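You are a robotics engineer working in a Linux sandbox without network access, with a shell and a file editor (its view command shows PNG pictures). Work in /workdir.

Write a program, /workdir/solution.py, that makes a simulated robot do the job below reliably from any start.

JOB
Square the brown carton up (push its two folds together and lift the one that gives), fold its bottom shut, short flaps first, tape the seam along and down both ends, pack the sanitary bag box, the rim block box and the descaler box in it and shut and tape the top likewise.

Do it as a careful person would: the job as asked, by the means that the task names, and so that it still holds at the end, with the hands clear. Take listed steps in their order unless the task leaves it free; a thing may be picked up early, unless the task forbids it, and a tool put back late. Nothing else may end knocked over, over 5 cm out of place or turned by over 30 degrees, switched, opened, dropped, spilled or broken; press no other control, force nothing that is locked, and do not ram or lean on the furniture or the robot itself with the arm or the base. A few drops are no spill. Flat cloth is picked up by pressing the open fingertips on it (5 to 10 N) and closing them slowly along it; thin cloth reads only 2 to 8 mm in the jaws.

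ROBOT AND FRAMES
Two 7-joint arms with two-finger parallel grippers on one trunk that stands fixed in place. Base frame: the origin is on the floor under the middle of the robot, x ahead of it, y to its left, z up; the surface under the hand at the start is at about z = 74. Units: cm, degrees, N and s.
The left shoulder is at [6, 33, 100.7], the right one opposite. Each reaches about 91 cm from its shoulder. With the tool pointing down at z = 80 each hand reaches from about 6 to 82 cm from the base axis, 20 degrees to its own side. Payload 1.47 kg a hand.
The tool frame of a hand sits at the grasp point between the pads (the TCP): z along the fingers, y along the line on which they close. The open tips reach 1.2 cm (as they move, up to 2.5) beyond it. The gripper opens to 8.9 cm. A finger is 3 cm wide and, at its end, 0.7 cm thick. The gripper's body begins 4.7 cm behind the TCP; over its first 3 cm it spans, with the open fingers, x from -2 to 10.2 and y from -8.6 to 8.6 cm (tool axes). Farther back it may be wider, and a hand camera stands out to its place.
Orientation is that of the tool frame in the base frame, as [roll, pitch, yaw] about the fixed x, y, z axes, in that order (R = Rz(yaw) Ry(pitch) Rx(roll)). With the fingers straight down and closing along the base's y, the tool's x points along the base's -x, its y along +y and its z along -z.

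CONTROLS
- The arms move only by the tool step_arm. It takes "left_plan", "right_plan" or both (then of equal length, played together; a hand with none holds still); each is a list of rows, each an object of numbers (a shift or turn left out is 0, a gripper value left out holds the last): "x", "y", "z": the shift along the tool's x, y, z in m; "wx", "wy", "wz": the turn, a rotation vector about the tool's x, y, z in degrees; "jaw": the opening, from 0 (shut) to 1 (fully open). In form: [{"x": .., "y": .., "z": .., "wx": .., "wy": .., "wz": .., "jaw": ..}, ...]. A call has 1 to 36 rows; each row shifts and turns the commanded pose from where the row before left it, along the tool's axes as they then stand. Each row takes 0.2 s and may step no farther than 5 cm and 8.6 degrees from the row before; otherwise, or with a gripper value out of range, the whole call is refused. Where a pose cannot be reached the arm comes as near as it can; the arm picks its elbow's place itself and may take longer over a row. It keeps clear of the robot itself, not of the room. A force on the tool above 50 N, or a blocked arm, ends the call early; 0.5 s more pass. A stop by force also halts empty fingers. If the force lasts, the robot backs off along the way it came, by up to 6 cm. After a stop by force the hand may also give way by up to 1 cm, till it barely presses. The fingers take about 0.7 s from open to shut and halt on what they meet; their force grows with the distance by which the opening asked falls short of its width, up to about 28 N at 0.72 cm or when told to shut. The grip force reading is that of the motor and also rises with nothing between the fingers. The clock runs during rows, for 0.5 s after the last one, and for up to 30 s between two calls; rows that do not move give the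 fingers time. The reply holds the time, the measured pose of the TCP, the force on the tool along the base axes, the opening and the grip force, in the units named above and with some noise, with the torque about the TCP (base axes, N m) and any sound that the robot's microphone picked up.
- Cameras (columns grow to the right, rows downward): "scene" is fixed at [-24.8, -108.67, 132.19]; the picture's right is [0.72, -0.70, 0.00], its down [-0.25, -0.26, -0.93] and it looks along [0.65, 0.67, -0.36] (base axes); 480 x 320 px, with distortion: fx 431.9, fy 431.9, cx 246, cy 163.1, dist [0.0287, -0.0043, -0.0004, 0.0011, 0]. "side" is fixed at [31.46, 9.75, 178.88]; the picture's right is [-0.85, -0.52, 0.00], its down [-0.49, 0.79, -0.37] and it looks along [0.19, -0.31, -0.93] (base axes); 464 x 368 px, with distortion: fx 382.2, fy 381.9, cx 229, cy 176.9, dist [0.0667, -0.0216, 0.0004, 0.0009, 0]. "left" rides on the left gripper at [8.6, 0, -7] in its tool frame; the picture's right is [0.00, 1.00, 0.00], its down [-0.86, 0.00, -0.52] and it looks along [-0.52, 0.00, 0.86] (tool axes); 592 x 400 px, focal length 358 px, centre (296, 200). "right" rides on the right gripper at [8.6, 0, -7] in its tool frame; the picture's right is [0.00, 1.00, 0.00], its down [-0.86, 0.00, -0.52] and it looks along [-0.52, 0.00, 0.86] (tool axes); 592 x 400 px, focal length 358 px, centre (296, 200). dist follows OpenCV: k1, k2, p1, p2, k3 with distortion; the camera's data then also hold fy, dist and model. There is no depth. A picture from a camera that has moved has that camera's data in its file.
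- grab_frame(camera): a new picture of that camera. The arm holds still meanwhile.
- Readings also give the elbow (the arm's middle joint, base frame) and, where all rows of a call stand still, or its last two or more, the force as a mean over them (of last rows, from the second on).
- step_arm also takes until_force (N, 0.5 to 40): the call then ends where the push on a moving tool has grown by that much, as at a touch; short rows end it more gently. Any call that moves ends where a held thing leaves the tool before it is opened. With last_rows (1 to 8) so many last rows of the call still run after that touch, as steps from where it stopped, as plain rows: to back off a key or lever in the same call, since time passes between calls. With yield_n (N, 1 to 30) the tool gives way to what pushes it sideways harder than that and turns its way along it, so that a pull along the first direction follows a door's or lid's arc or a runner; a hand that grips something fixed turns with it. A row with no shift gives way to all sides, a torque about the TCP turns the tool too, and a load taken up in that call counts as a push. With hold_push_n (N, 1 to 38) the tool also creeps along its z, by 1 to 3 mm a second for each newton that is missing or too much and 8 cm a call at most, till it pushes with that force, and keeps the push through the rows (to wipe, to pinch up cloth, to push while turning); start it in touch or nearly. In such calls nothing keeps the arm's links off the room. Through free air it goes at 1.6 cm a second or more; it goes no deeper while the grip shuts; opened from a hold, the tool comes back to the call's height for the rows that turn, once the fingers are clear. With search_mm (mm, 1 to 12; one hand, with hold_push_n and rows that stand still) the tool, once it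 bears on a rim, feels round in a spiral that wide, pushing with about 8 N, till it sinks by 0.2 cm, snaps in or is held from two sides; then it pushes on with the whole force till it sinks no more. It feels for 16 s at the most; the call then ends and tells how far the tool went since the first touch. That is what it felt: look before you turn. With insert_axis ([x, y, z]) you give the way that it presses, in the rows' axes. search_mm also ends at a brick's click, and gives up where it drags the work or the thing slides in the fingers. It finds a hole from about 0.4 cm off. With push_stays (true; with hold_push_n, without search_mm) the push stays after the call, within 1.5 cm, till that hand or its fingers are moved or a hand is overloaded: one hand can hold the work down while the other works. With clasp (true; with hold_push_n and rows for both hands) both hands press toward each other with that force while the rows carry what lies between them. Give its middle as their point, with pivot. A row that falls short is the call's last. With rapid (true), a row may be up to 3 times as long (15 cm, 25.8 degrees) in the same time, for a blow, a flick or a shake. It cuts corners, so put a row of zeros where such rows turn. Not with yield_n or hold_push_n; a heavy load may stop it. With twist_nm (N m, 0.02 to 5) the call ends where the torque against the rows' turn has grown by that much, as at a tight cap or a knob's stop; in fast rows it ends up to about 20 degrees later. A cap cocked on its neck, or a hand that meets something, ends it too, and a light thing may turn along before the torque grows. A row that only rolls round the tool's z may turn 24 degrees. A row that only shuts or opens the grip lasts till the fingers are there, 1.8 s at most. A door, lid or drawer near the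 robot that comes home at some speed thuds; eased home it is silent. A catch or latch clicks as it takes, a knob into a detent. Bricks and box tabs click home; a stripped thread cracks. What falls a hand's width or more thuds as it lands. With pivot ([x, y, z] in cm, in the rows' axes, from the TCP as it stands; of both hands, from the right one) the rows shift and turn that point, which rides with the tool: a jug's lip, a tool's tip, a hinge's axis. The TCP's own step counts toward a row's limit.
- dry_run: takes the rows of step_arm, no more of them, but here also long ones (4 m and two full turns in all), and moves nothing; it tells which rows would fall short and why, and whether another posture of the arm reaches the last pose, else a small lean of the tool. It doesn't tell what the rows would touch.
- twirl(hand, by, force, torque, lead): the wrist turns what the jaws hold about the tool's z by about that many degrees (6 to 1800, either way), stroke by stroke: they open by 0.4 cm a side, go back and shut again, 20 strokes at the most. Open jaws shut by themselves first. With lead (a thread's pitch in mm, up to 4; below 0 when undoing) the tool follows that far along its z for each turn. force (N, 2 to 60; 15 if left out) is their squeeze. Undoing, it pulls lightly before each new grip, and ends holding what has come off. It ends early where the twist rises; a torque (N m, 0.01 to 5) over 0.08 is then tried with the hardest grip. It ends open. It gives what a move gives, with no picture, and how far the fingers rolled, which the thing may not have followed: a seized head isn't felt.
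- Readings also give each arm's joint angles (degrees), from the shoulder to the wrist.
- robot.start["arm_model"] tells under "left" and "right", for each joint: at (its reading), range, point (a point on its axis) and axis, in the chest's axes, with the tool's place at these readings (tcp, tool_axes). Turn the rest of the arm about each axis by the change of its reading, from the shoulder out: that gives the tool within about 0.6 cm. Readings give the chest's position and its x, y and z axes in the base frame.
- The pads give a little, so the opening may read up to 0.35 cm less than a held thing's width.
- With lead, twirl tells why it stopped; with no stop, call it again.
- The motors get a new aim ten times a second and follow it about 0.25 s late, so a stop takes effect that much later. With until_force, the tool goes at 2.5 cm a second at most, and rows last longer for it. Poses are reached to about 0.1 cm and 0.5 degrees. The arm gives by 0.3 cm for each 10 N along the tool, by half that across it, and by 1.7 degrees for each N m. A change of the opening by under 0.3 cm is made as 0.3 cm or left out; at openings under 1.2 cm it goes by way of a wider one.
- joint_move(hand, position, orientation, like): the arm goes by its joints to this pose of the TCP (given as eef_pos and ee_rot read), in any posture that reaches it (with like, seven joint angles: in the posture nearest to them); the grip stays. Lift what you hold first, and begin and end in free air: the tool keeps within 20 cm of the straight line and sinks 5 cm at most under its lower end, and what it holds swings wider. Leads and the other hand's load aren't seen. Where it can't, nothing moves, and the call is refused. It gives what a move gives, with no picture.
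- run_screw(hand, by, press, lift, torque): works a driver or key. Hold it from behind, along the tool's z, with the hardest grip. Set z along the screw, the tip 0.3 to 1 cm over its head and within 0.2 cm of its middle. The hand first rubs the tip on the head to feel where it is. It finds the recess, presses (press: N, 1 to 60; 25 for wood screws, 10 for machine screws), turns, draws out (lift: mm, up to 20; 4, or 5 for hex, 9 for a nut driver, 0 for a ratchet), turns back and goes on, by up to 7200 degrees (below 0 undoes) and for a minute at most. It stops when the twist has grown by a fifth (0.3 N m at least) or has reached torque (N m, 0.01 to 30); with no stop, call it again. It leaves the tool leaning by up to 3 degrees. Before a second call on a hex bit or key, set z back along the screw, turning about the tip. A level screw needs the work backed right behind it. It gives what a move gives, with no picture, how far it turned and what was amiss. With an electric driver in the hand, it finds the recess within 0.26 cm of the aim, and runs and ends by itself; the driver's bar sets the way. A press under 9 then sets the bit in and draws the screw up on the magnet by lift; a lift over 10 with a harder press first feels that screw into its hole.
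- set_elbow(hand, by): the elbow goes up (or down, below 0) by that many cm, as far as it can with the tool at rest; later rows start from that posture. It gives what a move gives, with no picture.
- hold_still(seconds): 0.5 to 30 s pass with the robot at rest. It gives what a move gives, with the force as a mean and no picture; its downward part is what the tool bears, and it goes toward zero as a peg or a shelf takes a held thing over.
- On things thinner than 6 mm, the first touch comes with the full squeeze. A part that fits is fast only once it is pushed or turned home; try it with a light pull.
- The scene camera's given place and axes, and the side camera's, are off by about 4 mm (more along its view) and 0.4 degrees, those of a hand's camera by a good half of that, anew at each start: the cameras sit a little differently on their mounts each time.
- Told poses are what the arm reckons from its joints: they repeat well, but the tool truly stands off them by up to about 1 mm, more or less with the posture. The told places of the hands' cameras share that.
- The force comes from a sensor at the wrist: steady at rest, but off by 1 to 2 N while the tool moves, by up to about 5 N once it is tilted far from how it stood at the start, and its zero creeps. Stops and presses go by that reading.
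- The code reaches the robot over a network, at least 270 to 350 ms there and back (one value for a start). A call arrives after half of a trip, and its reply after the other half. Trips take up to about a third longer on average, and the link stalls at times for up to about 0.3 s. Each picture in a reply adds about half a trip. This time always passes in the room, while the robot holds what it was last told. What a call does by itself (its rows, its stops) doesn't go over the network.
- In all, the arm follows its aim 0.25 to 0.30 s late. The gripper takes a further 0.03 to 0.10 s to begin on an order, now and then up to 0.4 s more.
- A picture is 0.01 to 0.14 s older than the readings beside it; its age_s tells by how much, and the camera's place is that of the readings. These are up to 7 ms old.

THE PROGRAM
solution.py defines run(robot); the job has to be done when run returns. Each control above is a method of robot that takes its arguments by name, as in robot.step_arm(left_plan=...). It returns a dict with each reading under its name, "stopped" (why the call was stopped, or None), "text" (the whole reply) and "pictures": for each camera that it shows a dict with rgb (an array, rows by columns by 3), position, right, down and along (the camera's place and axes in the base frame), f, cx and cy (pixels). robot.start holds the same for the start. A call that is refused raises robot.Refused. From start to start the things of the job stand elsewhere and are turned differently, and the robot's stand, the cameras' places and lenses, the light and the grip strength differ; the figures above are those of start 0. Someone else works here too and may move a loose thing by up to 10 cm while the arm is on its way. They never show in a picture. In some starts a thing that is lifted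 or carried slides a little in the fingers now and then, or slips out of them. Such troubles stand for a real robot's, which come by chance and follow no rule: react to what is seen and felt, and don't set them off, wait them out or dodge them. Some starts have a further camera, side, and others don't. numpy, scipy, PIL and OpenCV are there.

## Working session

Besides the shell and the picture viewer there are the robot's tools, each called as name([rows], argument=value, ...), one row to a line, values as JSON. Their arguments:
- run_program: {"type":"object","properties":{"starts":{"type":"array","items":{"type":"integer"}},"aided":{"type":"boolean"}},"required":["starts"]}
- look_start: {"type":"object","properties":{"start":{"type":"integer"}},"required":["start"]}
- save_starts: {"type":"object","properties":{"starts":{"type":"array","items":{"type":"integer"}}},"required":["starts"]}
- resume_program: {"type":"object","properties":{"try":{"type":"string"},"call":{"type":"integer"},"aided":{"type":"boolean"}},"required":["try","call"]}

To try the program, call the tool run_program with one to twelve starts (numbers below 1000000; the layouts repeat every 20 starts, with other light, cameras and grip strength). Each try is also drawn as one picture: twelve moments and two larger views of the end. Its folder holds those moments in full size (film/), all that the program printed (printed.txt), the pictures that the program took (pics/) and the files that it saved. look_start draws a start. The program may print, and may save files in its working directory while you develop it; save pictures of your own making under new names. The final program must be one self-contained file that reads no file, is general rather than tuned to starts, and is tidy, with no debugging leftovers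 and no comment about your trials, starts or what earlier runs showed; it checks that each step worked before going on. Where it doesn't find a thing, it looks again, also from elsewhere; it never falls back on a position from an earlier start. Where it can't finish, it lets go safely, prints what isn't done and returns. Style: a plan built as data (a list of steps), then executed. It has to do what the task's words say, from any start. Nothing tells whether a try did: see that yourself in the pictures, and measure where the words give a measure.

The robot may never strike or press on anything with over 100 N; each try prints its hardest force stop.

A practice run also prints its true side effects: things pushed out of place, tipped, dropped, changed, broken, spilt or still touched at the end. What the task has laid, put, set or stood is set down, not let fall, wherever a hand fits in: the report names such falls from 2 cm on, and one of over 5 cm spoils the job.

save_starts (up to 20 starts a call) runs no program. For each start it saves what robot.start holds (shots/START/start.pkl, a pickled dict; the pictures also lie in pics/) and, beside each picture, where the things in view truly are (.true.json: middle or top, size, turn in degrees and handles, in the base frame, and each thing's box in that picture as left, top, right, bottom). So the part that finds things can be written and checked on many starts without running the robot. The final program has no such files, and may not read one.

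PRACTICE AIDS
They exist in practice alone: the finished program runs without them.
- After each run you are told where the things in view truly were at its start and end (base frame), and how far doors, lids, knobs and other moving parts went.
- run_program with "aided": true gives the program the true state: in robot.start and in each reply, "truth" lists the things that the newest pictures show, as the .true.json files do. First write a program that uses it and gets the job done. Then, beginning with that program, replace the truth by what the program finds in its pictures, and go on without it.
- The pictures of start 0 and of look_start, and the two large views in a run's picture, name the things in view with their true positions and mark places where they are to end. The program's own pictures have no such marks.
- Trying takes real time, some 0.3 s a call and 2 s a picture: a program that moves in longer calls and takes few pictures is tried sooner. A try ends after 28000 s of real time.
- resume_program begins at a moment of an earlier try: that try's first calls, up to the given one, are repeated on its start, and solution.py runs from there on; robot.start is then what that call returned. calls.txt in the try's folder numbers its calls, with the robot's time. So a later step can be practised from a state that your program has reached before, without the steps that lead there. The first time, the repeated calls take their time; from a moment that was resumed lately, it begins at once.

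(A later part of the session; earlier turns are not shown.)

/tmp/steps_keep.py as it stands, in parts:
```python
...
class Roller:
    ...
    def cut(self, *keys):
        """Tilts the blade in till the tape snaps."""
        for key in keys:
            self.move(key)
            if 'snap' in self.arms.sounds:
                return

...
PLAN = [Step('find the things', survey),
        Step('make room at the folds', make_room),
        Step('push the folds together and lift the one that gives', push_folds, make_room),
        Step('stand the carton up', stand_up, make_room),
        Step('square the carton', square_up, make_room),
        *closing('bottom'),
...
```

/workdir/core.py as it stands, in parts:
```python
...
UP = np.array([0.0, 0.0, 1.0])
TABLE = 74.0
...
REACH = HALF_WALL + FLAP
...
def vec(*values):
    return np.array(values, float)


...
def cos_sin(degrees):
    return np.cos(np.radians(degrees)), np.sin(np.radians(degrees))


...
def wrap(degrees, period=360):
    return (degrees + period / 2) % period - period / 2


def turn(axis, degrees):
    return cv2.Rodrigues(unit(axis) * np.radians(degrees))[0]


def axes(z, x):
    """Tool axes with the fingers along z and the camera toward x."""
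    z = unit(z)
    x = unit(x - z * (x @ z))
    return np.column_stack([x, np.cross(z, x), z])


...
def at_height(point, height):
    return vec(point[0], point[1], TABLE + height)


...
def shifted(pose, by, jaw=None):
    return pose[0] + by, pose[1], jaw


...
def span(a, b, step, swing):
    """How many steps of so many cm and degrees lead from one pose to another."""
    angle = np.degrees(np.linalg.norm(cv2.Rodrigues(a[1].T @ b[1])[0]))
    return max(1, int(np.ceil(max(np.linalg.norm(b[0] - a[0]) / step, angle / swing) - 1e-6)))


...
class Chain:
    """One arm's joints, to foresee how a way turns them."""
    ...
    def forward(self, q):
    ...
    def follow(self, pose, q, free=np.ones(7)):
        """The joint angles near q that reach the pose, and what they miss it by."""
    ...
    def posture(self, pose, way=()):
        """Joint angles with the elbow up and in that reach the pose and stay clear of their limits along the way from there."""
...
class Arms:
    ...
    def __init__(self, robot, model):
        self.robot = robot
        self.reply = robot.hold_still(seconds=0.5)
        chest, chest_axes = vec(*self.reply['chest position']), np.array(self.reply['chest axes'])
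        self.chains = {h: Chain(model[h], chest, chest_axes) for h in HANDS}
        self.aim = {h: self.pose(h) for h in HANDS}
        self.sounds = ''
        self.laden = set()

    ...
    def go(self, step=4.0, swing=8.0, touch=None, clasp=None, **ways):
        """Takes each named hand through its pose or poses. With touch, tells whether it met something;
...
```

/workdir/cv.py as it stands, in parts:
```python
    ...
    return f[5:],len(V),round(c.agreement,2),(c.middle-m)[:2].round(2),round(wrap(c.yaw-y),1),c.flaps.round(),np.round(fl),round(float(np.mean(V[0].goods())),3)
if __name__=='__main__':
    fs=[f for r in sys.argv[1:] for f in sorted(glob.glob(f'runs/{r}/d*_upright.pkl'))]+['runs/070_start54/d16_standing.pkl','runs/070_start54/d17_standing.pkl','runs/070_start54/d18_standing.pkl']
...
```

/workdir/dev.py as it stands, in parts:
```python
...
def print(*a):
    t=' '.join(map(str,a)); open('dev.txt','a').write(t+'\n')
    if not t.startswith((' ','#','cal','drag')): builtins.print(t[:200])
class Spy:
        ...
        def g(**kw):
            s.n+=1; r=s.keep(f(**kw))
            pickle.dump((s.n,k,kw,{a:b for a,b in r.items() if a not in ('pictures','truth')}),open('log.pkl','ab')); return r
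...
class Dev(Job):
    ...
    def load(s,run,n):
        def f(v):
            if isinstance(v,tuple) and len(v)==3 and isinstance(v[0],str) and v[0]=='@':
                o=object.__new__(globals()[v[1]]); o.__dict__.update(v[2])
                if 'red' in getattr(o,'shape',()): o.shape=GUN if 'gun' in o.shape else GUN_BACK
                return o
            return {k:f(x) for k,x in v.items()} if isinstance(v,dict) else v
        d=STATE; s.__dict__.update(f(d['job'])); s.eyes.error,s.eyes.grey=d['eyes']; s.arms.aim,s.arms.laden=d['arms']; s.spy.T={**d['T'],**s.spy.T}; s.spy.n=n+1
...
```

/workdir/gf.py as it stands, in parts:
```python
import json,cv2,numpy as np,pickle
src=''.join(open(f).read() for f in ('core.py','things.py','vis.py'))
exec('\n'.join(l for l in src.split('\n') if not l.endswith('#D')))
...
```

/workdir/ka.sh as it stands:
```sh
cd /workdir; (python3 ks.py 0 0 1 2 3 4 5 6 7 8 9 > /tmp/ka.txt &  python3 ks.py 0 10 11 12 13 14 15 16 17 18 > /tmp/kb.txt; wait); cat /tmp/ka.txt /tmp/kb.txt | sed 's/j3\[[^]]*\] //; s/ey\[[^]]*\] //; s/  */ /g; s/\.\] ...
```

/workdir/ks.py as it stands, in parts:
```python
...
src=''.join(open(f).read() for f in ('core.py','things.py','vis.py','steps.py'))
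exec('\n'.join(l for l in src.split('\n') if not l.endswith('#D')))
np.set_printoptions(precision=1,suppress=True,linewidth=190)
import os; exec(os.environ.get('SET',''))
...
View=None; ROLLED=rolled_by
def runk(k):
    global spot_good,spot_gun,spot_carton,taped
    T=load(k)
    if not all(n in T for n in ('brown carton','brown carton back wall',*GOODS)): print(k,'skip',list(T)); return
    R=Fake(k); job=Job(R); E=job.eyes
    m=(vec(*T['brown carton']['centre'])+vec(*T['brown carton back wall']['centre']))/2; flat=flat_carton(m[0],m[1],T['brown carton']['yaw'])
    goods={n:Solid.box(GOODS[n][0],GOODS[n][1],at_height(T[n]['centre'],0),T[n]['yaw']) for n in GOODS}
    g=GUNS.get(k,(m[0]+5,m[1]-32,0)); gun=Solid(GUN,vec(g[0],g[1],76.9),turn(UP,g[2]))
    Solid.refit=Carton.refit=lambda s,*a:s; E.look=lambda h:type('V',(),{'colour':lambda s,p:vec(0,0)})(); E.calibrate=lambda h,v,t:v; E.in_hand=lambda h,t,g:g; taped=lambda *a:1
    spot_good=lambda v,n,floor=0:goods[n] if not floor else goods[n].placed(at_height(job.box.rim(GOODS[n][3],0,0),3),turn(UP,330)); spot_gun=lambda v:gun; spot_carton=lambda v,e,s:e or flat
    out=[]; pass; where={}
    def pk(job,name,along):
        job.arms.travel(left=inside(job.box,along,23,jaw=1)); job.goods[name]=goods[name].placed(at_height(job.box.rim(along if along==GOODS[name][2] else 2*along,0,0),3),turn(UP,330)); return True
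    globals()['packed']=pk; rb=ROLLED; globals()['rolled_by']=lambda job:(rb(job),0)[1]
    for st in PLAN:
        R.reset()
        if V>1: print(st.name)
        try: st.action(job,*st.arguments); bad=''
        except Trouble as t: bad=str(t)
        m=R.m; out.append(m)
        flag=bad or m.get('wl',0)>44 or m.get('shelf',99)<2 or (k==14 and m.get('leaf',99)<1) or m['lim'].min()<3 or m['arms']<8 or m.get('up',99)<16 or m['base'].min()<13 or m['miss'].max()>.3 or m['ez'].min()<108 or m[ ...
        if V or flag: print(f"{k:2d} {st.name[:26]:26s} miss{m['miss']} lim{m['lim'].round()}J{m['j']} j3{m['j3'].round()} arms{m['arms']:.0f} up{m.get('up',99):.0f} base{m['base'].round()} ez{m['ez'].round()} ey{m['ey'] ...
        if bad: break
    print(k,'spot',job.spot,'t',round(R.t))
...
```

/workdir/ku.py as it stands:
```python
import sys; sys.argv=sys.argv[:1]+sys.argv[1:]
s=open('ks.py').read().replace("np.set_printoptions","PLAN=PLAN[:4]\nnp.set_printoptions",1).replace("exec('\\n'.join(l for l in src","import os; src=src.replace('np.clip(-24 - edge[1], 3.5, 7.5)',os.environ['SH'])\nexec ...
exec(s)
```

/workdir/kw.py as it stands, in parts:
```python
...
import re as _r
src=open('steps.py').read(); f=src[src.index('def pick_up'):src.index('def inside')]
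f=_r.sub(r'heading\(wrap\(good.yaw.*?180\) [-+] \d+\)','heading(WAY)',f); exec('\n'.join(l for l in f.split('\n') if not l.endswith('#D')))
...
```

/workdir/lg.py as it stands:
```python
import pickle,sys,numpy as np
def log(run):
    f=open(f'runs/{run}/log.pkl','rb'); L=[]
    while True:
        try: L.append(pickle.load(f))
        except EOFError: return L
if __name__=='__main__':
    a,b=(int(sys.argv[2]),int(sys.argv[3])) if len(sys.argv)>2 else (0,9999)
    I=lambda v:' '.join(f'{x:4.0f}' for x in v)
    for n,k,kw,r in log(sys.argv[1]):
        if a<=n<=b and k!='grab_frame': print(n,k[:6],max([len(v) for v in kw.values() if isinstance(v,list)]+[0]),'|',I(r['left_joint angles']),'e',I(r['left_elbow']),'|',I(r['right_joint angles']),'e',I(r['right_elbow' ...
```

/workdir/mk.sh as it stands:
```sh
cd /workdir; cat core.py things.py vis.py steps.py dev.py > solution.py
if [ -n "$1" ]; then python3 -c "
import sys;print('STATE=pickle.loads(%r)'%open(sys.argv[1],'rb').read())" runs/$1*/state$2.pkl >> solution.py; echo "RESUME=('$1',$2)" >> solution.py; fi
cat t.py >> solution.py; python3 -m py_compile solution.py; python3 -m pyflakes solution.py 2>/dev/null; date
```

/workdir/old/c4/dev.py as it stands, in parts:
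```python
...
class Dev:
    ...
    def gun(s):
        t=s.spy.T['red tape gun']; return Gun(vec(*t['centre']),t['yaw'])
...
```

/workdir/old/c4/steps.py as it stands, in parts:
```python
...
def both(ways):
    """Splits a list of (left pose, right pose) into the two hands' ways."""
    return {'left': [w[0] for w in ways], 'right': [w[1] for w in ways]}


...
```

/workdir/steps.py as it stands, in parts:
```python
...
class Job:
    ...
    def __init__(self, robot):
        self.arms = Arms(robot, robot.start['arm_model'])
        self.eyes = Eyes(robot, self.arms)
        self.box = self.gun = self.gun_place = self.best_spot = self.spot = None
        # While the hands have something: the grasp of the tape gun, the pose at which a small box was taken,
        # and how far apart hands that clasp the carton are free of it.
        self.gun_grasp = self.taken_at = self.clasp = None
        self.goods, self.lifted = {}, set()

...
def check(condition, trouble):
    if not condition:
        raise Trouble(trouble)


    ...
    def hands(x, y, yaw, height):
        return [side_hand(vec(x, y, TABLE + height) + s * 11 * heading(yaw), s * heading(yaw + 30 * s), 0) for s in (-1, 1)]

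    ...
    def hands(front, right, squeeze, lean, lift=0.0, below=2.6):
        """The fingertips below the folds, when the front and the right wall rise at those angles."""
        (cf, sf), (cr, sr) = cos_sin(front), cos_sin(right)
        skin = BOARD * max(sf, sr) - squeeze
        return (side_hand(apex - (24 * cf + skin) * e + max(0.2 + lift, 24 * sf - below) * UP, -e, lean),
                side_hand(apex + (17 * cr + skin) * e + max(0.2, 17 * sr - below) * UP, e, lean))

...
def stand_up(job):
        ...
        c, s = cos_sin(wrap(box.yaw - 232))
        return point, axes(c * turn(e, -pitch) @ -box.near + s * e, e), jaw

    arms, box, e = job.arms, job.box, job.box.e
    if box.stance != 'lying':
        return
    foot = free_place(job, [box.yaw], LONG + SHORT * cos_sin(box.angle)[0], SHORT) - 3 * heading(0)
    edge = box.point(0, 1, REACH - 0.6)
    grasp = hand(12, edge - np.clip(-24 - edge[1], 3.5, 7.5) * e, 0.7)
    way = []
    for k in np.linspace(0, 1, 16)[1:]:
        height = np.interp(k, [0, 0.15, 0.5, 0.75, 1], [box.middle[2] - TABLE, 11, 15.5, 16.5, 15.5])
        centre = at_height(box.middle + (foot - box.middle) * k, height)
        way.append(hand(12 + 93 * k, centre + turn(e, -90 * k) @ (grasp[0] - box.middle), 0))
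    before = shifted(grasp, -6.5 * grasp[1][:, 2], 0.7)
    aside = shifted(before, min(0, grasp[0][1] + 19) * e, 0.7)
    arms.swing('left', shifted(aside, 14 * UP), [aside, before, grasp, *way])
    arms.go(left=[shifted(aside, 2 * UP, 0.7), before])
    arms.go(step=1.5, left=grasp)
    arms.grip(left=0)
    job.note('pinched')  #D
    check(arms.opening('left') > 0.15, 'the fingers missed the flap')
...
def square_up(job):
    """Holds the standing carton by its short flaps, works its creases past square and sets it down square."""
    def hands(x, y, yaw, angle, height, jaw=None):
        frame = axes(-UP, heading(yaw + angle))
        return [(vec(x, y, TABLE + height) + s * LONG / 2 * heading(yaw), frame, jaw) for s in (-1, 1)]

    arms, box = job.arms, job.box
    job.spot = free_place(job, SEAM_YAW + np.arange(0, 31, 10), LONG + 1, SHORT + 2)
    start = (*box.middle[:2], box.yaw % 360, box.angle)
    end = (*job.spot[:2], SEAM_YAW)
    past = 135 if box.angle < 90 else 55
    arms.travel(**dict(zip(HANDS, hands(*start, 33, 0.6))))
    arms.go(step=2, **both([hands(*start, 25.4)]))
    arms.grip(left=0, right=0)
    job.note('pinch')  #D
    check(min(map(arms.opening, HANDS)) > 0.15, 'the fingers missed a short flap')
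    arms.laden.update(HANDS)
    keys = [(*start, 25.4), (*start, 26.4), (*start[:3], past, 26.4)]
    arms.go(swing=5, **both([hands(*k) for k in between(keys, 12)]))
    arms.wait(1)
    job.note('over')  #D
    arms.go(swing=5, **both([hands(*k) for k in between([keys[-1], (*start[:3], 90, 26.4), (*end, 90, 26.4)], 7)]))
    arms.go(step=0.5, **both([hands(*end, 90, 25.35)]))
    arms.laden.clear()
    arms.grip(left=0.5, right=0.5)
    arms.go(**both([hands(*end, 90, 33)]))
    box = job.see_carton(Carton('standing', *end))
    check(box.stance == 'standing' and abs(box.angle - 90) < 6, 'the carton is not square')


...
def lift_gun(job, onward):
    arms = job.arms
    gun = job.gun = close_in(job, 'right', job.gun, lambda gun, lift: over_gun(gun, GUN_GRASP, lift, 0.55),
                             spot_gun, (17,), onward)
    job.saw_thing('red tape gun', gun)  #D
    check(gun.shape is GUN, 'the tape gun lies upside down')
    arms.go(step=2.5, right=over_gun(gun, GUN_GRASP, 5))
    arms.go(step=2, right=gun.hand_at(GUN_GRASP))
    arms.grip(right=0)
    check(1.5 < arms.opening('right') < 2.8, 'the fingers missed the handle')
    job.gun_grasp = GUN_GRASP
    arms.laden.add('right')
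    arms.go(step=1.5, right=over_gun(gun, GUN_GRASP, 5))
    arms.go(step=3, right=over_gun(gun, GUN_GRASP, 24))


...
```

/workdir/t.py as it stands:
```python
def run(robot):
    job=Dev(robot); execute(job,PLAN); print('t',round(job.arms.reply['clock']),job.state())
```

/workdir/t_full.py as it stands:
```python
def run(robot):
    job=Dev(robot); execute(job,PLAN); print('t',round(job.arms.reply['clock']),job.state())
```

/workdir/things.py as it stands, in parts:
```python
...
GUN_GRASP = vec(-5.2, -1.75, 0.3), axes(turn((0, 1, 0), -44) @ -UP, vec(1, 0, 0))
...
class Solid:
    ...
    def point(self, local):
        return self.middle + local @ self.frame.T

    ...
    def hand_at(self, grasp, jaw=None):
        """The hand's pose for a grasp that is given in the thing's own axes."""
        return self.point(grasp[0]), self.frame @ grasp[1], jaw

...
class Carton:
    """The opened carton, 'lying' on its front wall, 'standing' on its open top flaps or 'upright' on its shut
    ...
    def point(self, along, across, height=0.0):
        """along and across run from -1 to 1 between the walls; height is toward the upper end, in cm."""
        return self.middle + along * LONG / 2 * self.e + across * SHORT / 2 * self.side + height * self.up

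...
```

```bash
cd /workdir; cat > kc.py <<'E'
import sys
s=open('ks.py').read().replace("np.set_printoptions","PLAN=PLAN[:4]\nnp.set_printoptions",1).replace("exec('\\n'.join(l for l in src","import os; src=src.replace('np.clip(-24 - edge[1], 3.5, 7.5)',os.environ['SH']).replace('box.yaw - 232',os.environ.get('HD','box.yaw - 232'))\nexec('\\n'.join(l for l in src",1)
s=s.replace("def runk(k):","""
old=Chain.posture
def post(self,pose,way=()):
    if len(way)>10:
        poses=[pose]+[p for leg in zip([pose,*way],way) for p in cut(*leg,span(*leg,2.5,5))]
        for sw in (-35,0,35,55):
            seeds=[vec(20,10,sw,110,*w,r) for w in [(0,70),(-90,70),(90,70),(0,-50)] for r in (0,-110,110)]
            for q in {tuple(q//5):q for q,miss in (self.follow(pose,x,vec(1,1,0,1,1,1,1)) for x in seeds) if miss<0.1}.values():
                q0=q; j6=999; lim=999; mm=0; wl=0; ez=999
                for p in poses:
                    q,miss=self.follow(p,q); mm=max(mm,miss); j6=min(j6,abs(q[5])); lim=min(lim,np.minimum(q-self.low,self.high-q).min()); P,D=self.forward(q)[2:]; wl=max(wl,P[3,1]+10*D[3,1]); ez=min(ez,P[3,2])
                if mm<1: print('   cand',q0.round().astype(int),q.round().astype(int),f'j6 {j6:.0f} lim {lim:.0f} wl {wl:.0f} ez {ez:.0f}')
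    r=old(self,pose,way)
    if len(way)>10: print('   chosen',r.round().astype(int))
    return r
Chain.posture=post
def runk(k):""")
exec(s)
E
SH="6.0" python3 kc.py 0 2 14 13 12 0 2>&1 | grep -v "find the" | cut -c1-130
```

```text
   cand [ 117  -29  -35  159 -124   64   51] [ 175  -40 -115   91    0   44  -36] j6 0 lim 0 wl 41 ez 122
   cand [  80  -23    0  157 -122   50   60] [ 63  26 -27  87  59  62 -67] j6 1 lim 22 wl 41 ez 125
   cand [  43  -27   35  155 -121   37   69] [ 36  24   8  88  43  53 -61] j6 1 lim 23 wl 40 ez 125
   cand [  20  -39   55  153 -124   24   82] [-12  62  87  89 -38  51 -15] j6 14 lim 24 wl 41 ez 114
   chosen [128  11 -35 155  59 -67 -92]
 2 stand the carton up        miss[9. 0.] lim[ 0. 51.]J[7, 4] j3[131.   0.] arms19 up22 base[22. 38.] ez[110. 126.] ey[31. 25.] re
2 spot None t 93
   cand [ 124  -16  -35  149 -118   63   53] [ 75  31 -43  82  62  73 -68] j6 4 lim 31 wl 35 ez 124
   cand [  87  -13    0  148 -115   55   57] [ 54  26 -14  83  47  65 -63] j6 4 lim 31 wl 35 ez 125
   cand [  50  -16   35  148 -114   47   61] [ 25  27  25  85  29  57 -54] j6 4 lim 32 wl 35 ez 125
   cand [  28  -23   55  147 -112   38   65] [  6  34  52  86  10  53 -43] j6 4 lim 31 wl 35 ez 123
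   chosen [  87  -13    0  149 -115   55   57]
14 spot None t 105
   cand [ 118  -11  -35  145 -122   56   56] [ 32  39  22  65  24  61 -48] j6 4 lim 35 wl 34 ez 120
   cand [126  20 -35 141  61 -59 -96] [ 72  48 -52  62  74  82 -63] j6 1 lim 30 wl 20 ez 110
   cand [  81   -9    0  144 -121   51   59] [ 22  43  40  66   9  59 -42] j6 10 lim 35 wl 34 ez 119
   cand [  45  -11   35  144 -120   46   63] [ 11  55  67  66 -19  61 -28] j6 19 lim 35 wl 34 ez 116
   cand [  23  -16   55  143 -119   40   66] [  8  65  82  64 -37  65 -21] j6 32 lim 31 wl 33 ez 113
   chosen [  45  -11   35  144 -120   46   63]
13 stand the carton up        miss[0. 0.] lim[35. 73.]J[4, 4] j3[70.  0.] arms14 up14 base[10. 43.] ez[116. 130.] ey[33. 30.] reac
13 spot None t 105
12 push the folds together an miss[0. 0.] lim[45. 31.]J[4, 4] j3[  8. 134.] arms32 up50 base[36. 29.] ez[127. 126.] ey[32. 45.] re
   cand [ 115  -37  -35  164 -125   65   46] [164 -51 -99  90 -20  57 -30] j6 7 lim 11 wl 45 ez 118
   cand [  78  -29    0  162 -122   47   58] [ 78  32 -55  86  66  80 -75] j6 1 lim 18 wl 45 ez 124
   cand [  40  -35   35  159 -123   31   71] [ 69  27 -41  86  58  74 -73] j6 0 lim 19 wl 42 ez 125
   chosen [  40  -35   35  159 -123   31   71]
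12 spot None t 105
   cand [ 118  -15  -35  148 -122   58   55] [ 59  32 -25  76  53  71 -65] j6 0 lim 32 wl 36 ez 123
   cand [127  18 -35 144  61 -61 -96] [ 77  41 -56  75  72  83 -70] j6 0 lim 29 wl 26 ez 115
   cand [  81  -12    0  147 -121   51   59] [ 41  29   1  77  40  64 -60] j6 2 lim 33 wl 35 ez 124
   cand [  44  -14   35  146 -120   44   64] [ 13  35  42  79  14  57 -47] j6 3 lim 33 wl 35 ez 122
   cand [  23  -20   55  145 -119   37   69] [ -3  53  74  79 -20  58 -29] j6 7 lim 30 wl 37 ez 117
   chosen [127  18 -35 144  61 -61 -96]
0 spot None t 107
```

```bash
cd /workdir; cat > km.py <<'E'
import warnings; warnings.simplefilter('ignore')
import sys,pickle,os
src=''.join(open(f).read() for f in ('core.py','things.py'))
for a,b in eval(os.environ.get('REP','[]')): assert a in src,a; src=src.replace(a,b)
exec('\n'.join(l for l in src.split('\n') if not l.endswith('#D')))
np.set_printoptions(precision=1,suppress=True,linewidth=190)
st=pickle.load(open('shots/0/start.pkl','rb')); C=Chain(st['arm_model']['left'],vec(*st['chest position']),np.array(st['chest axes']))
def ways(box,foot,shift):
    e=box.e
    def hand(pitch, point, jaw):
        c, s = cos_sin(wrap(box.yaw - 232))
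        return point, axes(c * turn(e, -pitch) @ -box.near + s * e, e), jaw
    edge = box.point(0, 1, REACH - 0.6)
    grasp = hand(12, edge - shift * e, 0.7); way=[]
    for k in np.linspace(0, 1, 16)[1:]:
        height = np.interp(k, [0, 0.15, 0.5, 0.75, 1], [box.middle[2] - TABLE, 11, 15.5, 16.5, 15.5])
        centre = at_height(box.middle + (foot - box.middle) * k, height)
        way.append(hand(12 + 93 * k, centre + turn(e, -90 * k) @ (grasp[0] - box.middle), 0))
    before = shifted(grasp, -6.5 * grasp[1][:, 2], 0.7)
    aside = shifted(before, min(0, grasp[0][1] + 19) * e, 0.7)
    return aside,before,grasp,way
def one(i):
    r=np.random.default_rng(i); x,y,yaw=r.uniform(40.3,45),r.uniform(-30.5,-11.5),r.choice([268,268,268,263,258,273])
    if y<-24: x=max(x,43.5)
    box=Carton('lying',x,y,yaw,47); foot=vec(min(44,x+1.5)-3,min(-20.5,y+5) if y<-20 else max(-20.5,y-9),74)
    edge=box.point(0,1,REACH-0.6); shift=eval(os.environ['SH'])
    aside,before,grasp,way=ways(box,foot,shift); top=shifted(aside,14*UP)
    q0=C.posture(top,[aside,before,grasp,*way]); bad=0; lim=99; wl=0; ez=999
    cam=min(np.linalg.norm(p+R@vec(9.3,0,-7.5)-(6,-33,100.7)) for p,R,_ in way)
    for t in range(4):
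        q=C.follow(top,q0+r.normal(0,1,7))[0]; P=[]; a=top
        for b,s in [(shifted(aside,2*UP),(2,4)),(before,(2,4)),(grasp,(.75,4))]+[(w,(1.25,2.5)) for w in way]:
            P+=cut(a,b,span(a,b,*s)); a=b
        mm=0
        for p in P:
            q,miss=C.follow(p,q); mm=max(mm,miss); lim=min(lim,np.minimum(q-C.low,C.high-q).min()); A,D=C.forward(q)[2:]; wl=max(wl,A[3,1]+10*D[3,1]); ez=min(ez,A[3,2])
        bad+=mm>0.5
    return bad,round(x,1),round(y,1),yaw,round(shift,1),q0.round().astype(int),round(lim),round(wl),round(ez),round(cam,1)
if __name__=='__main__':
    from multiprocessing import Pool
    with Pool(2) as p: R=p.map(one,range(int(sys.argv[1])))
    for r in R:
        if r[0] or r[6]<8 or r[7]>46 or r[8]<108: print(*r)
    print('fail',sum(r[0] for r in R)/4/len(R),'neg',np.mean([r[5][5]<0 for r in R]),'cam',sorted(r[-1] for r in R)[:6])
E
time SH="np.clip(-24 - edge[1], 3.5, 7.5)" python3 km.py 80;  SH="np.clip(-22.5-edge[1]+1.3*(44.5-x), 3.5, 8)" python3 km.py 80
```

```text
fail 0.0 neg 0.5125 cam [np.float64(14.5), np.float64(14.6), np.float64(14.7), np.float64(14.8), np.float64(15.2), np.float64(15.2)]
fail 0.0 neg 0.55 cam [np.float64(15.5), np.float64(15.6), np.float64(15.7), np.float64(16.1), np.float64(16.3), np.float64(16.3)]
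real	0m17.403s
user	0m33.962s
sys	0m0.061s
```

```bash
cd /workdir; sed -i 's/centre = at_height(box.middle + (foot - box.middle) \* k, height)/centre = at_height(box.middle + (foot - box.middle) * k, height)-np.interp(k,[0,.15,.6],[0,2,0])*box.near/' km.py;  SH="np.clip(-24 - edge[1], 3.5, 7.5)" python3 km.py 120; SH="np.clip(5.5-(edge[1]+24)-(x-42), 3.5, 7.5)" python3 km.py 120;  SH="7" python3 km.py 120
```

```text
4 43.8 -30.2 258 7.5 [  78   -9    0  142 -122   47   57] 18 33 109 17.7
fail 0.008333333333333333 neg 0.6083333333333333 cam [np.float64(15.6), np.float64(15.7), np.float64(15.7), np.float64(15.7), np.float64(15.9), np.float64(16.2)]
4 43.8 -30.2 258 7.5 [  78   -9    0  142 -122   47   57] 18 33 109 17.7
fail 0.008333333333333333 neg 0.6583333333333333 cam [np.float64(16.4), np.float64(16.6), np.float64(16.6), np.float64(16.7), np.float64(16.8), np.float64(16.9)]
1 42.1 -15.8 268 7 [131  12 -35 151  63 -65 -97] 0 28 109 21.8
4 43.8 -30.2 258 7 [  78   -9    0  142 -122   47   57] 22 33 110 17.5
4 42.9 -14.5 268 7 [129  10 -35 154  61 -66 -96] 0 29 110 23.2
fail 0.01875 neg 0.5333333333333333 cam [np.float64(16.4), np.float64(16.5), np.float64(16.6), np.float64(16.6), np.float64(16.7), np.float64(16.7)]
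```

```bash
cd /workdir
export SH="np.clip(5.5-(edge[1]+24)-(x-42), 3.5, 7.5)"; time REP="[('span(*leg, 4, 8))]','span(*leg, 2, 4))]'),('jerk - 10','2*jerk - 10')]" python3 km.py 200; time python3 km.py 200
```

```text
4 43.8 -30.2 258 7.5 [  78   -9    0  142 -122   47   57] 18 33 109 17.7
4 43.5 -30.4 258 7.5 [  78   -9    0  143 -122   47   56] 18 33 109 17.5
fail 0.01 neg 0.615 cam [np.float64(16.4), np.float64(16.5), np.float64(16.5), np.float64(16.6), np.float64(16.6), np.float64(16.7)]
4 43.8 -30.2 258 7.5 [  78   -9    0  142 -122   47   57] 18 33 109 17.7
4 43.5 -30.4 258 7.5 [  78   -9    0  143 -122   47   56] 18 33 109 17.5
fail 0.01 neg 0.67 cam [np.float64(16.4), np.float64(16.5), np.float64(16.5), np.float64(16.6), np.float64(16.6), np.float64(16.7)]
real	0m54.052s
user	1m45.384s
sys	0m0.144s

real	0m43.542s
user	1m25.445s
sys	0m0.077s
```

```bash
cd /workdir; python3 - <<'E'
s=open('steps.py').read()
a="""    grasp = hand(12, edge - np.clip(-24 - edge[1], 3.5, 7.5) * e, 0.7)
    way = []
    for k in np.linspace(0, 1, 16)[1:]:
        height = np.interp(k, [0, 0.15, 0.5, 0.75, 1], [box.middle[2] - TABLE, 11, 15.5, 16.5, 15.5])
        centre = at_height(box.middle + (foot - box.middle) * k, height)
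"""
b="""    # The nearer the carton lies to the right shoulder, the farther left it is taken, to keep the hand's camera clear.
    grasp = hand(12, edge - np.clip(23.5 - edge[1] - box.middle[0], 3.5, 7.5) * e, 0.7)
    way, stages = [], (0, 0.15, 0.5, 0.75, 1)
    for k in np.linspace(0, 1, 16)[1:]:
        height = np.interp(k, stages, (box.middle[2] - TABLE, 11, 15.5, 16.5, 15.5))
        centre = at_height(box.middle + (foot - box.middle) * k, height) - np.interp(k, stages, (0, 2, 0.5, 0, 0)) * box.near
"""
assert a in s; open('steps.py','w').write(s.replace(a,b))
E
sh ka.sh | grep -v "find the things\|spot" | cut -c1-170 | head -40
```

```text
 0 pack the rim block box miss[0 0] lim[30 60]J[4, 4] arms27 up35 base[29 41] ez[119 129] reach[59 43] close[29 43] dev2,0 sh10.8 lf12.4 wl44.9 
 3 pack the descaler box miss[0 0] lim[41 60]J[4, 4] arms22 up29 base[34 41] ez[120 129] reach[58 43] close[34 43] dev21,0 sh9.8 lf12.6 wl41.2 
11 pack the descaler box miss[0 0] lim[29 60]J[4, 4] arms27 up37 base[28 41] ez[120 129] reach[58 43] close[28 43] dev3,0 sh10.9 lf10.3 wl44.9 
12 push the folds together an miss[0 0] lim[45 31]J[4, 4] arms32 up50 base[36 29] ez[127 126] reach[52 39] close[36 29] dev14,13 sh10.9 lf7.9 wl40.7 
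13 stand the carton up miss[0 0] lim[35 73]J[4, 4] arms15 up15 base[11 43] ez[117 130] reach[60 48] close[31 48] dev7,3 sh10.9 lf16.5 wl41.2 
13 fold the long bottom flaps miss[0 0] lim[38 28]J[7, 4] arms8 up20 base[25 28] ez[120 126] reach[53 59] close[43 28] dev8,4 sh2.5 lf1.7 wl40.6 
14 fold the long top flaps sh miss[0 0] lim[11 19]J[7, 7] arms9 up20 base[23 24] ez[117 126] reach[52 54] close[41 24] dev8,1 sh12.5 lf0.5 wl41.0 
18 pack the descaler box miss[0 0] lim[34 60]J[7, 4] arms23 up28 base[36 41] ez[120 129] reach[58 43] close[46 43] dev21,0 sh10.0 lf5.9 wl38.5 
```

```bash
cd /workdir; python3 - <<'E'
import glob,pickle,numpy as np
from lg import log
np.set_printoptions(precision=1,suppress=True)
for r in sorted(glob.glob('runs/06[1-9]_*')+glob.glob('runs/07*')):
    try: L=log(r[5:])
    except Exception: continue
    lastgrip={}
    for i,(n,k,kw,rep) in enumerate(L):
        for h in ('left','right'):
            p=kw.get(h+'_plan')
            if p and len(p)==1 and list(p[0])==['jaw']: lastgrip[h]=(rep['clock'],rep[h+'_gripper_width'],rep[h+'_eef_pos'])
        s=rep.get('stopped') or ''
        if 'left the tool' in s:
            h='left' if 'left hand' in s else 'right'; g=lastgrip.get(h)
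            if g and 2<g[1]<6 and rep[h+'_gripper_width']!=g[1] and rep['clock']-g[0]<60 and ('thud' in rep['text']):
                print(r[5:],n,h,round(rep['clock']-g[0],1),g[1],np.array(g[2]),'->',np.array(rep[h+'_eef_pos']))
E
```

```text
061_start13 243 left 2.6 4.56 [46.4 -0.6 78. ] -> [ 46.4  -0.6 101.1]
061_start29 195 left 2.5 5.42 [59.4  5.1 77.1] -> [ 59.4   5.1 100.1]
061_start29 217 left 2.5 5.42 [59.5  5.1 77.1] -> [59.5  5.1 99.5]
066_start1 364 right 5.9 2.2 [ 42.9 -58.8  77.3] -> [ 43.4 -52.  102.9]
066_start4 247 left 7.9 5.21 [29.6 19.3 77.5] -> [ 31.2  13.6 100.4]
070_start55 113 right 8.2 2.19 [ 45.5 -64.7  77.2] -> [ 46.  -34.6 113.5]
```

```bash
cd /workdir; python3 - <<'E'
s=open('steps.py').read()
def rep(a,b):
    global s
    assert s.count(a)==1,a; s=s.replace(a,b)
rep("""    arms.go(step=2, right=gun.hand_at(GUN_GRASP))
""","""    check(not arms.go(touch=6, right=gun.hand_at(GUN_GRASP)), 'the fingers met something at the tape gun')
""")
rep("""    arms.go(step=2, **both([hands(*start, 25.4)]))
""","""    check(not arms.go(touch=6, **both([hands(*start, 25.4)])), 'a hand met something at a short flap')
""")
open('steps.py','w').write(s)
E
cp t_full.py t.py; sh mk.sh; cp steps.py old/steps_ctx10b.py; cp vis.py old/vis_ctx10b.py; cp things.py old/things_ctx10b.py
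```

```text
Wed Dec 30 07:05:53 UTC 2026
```

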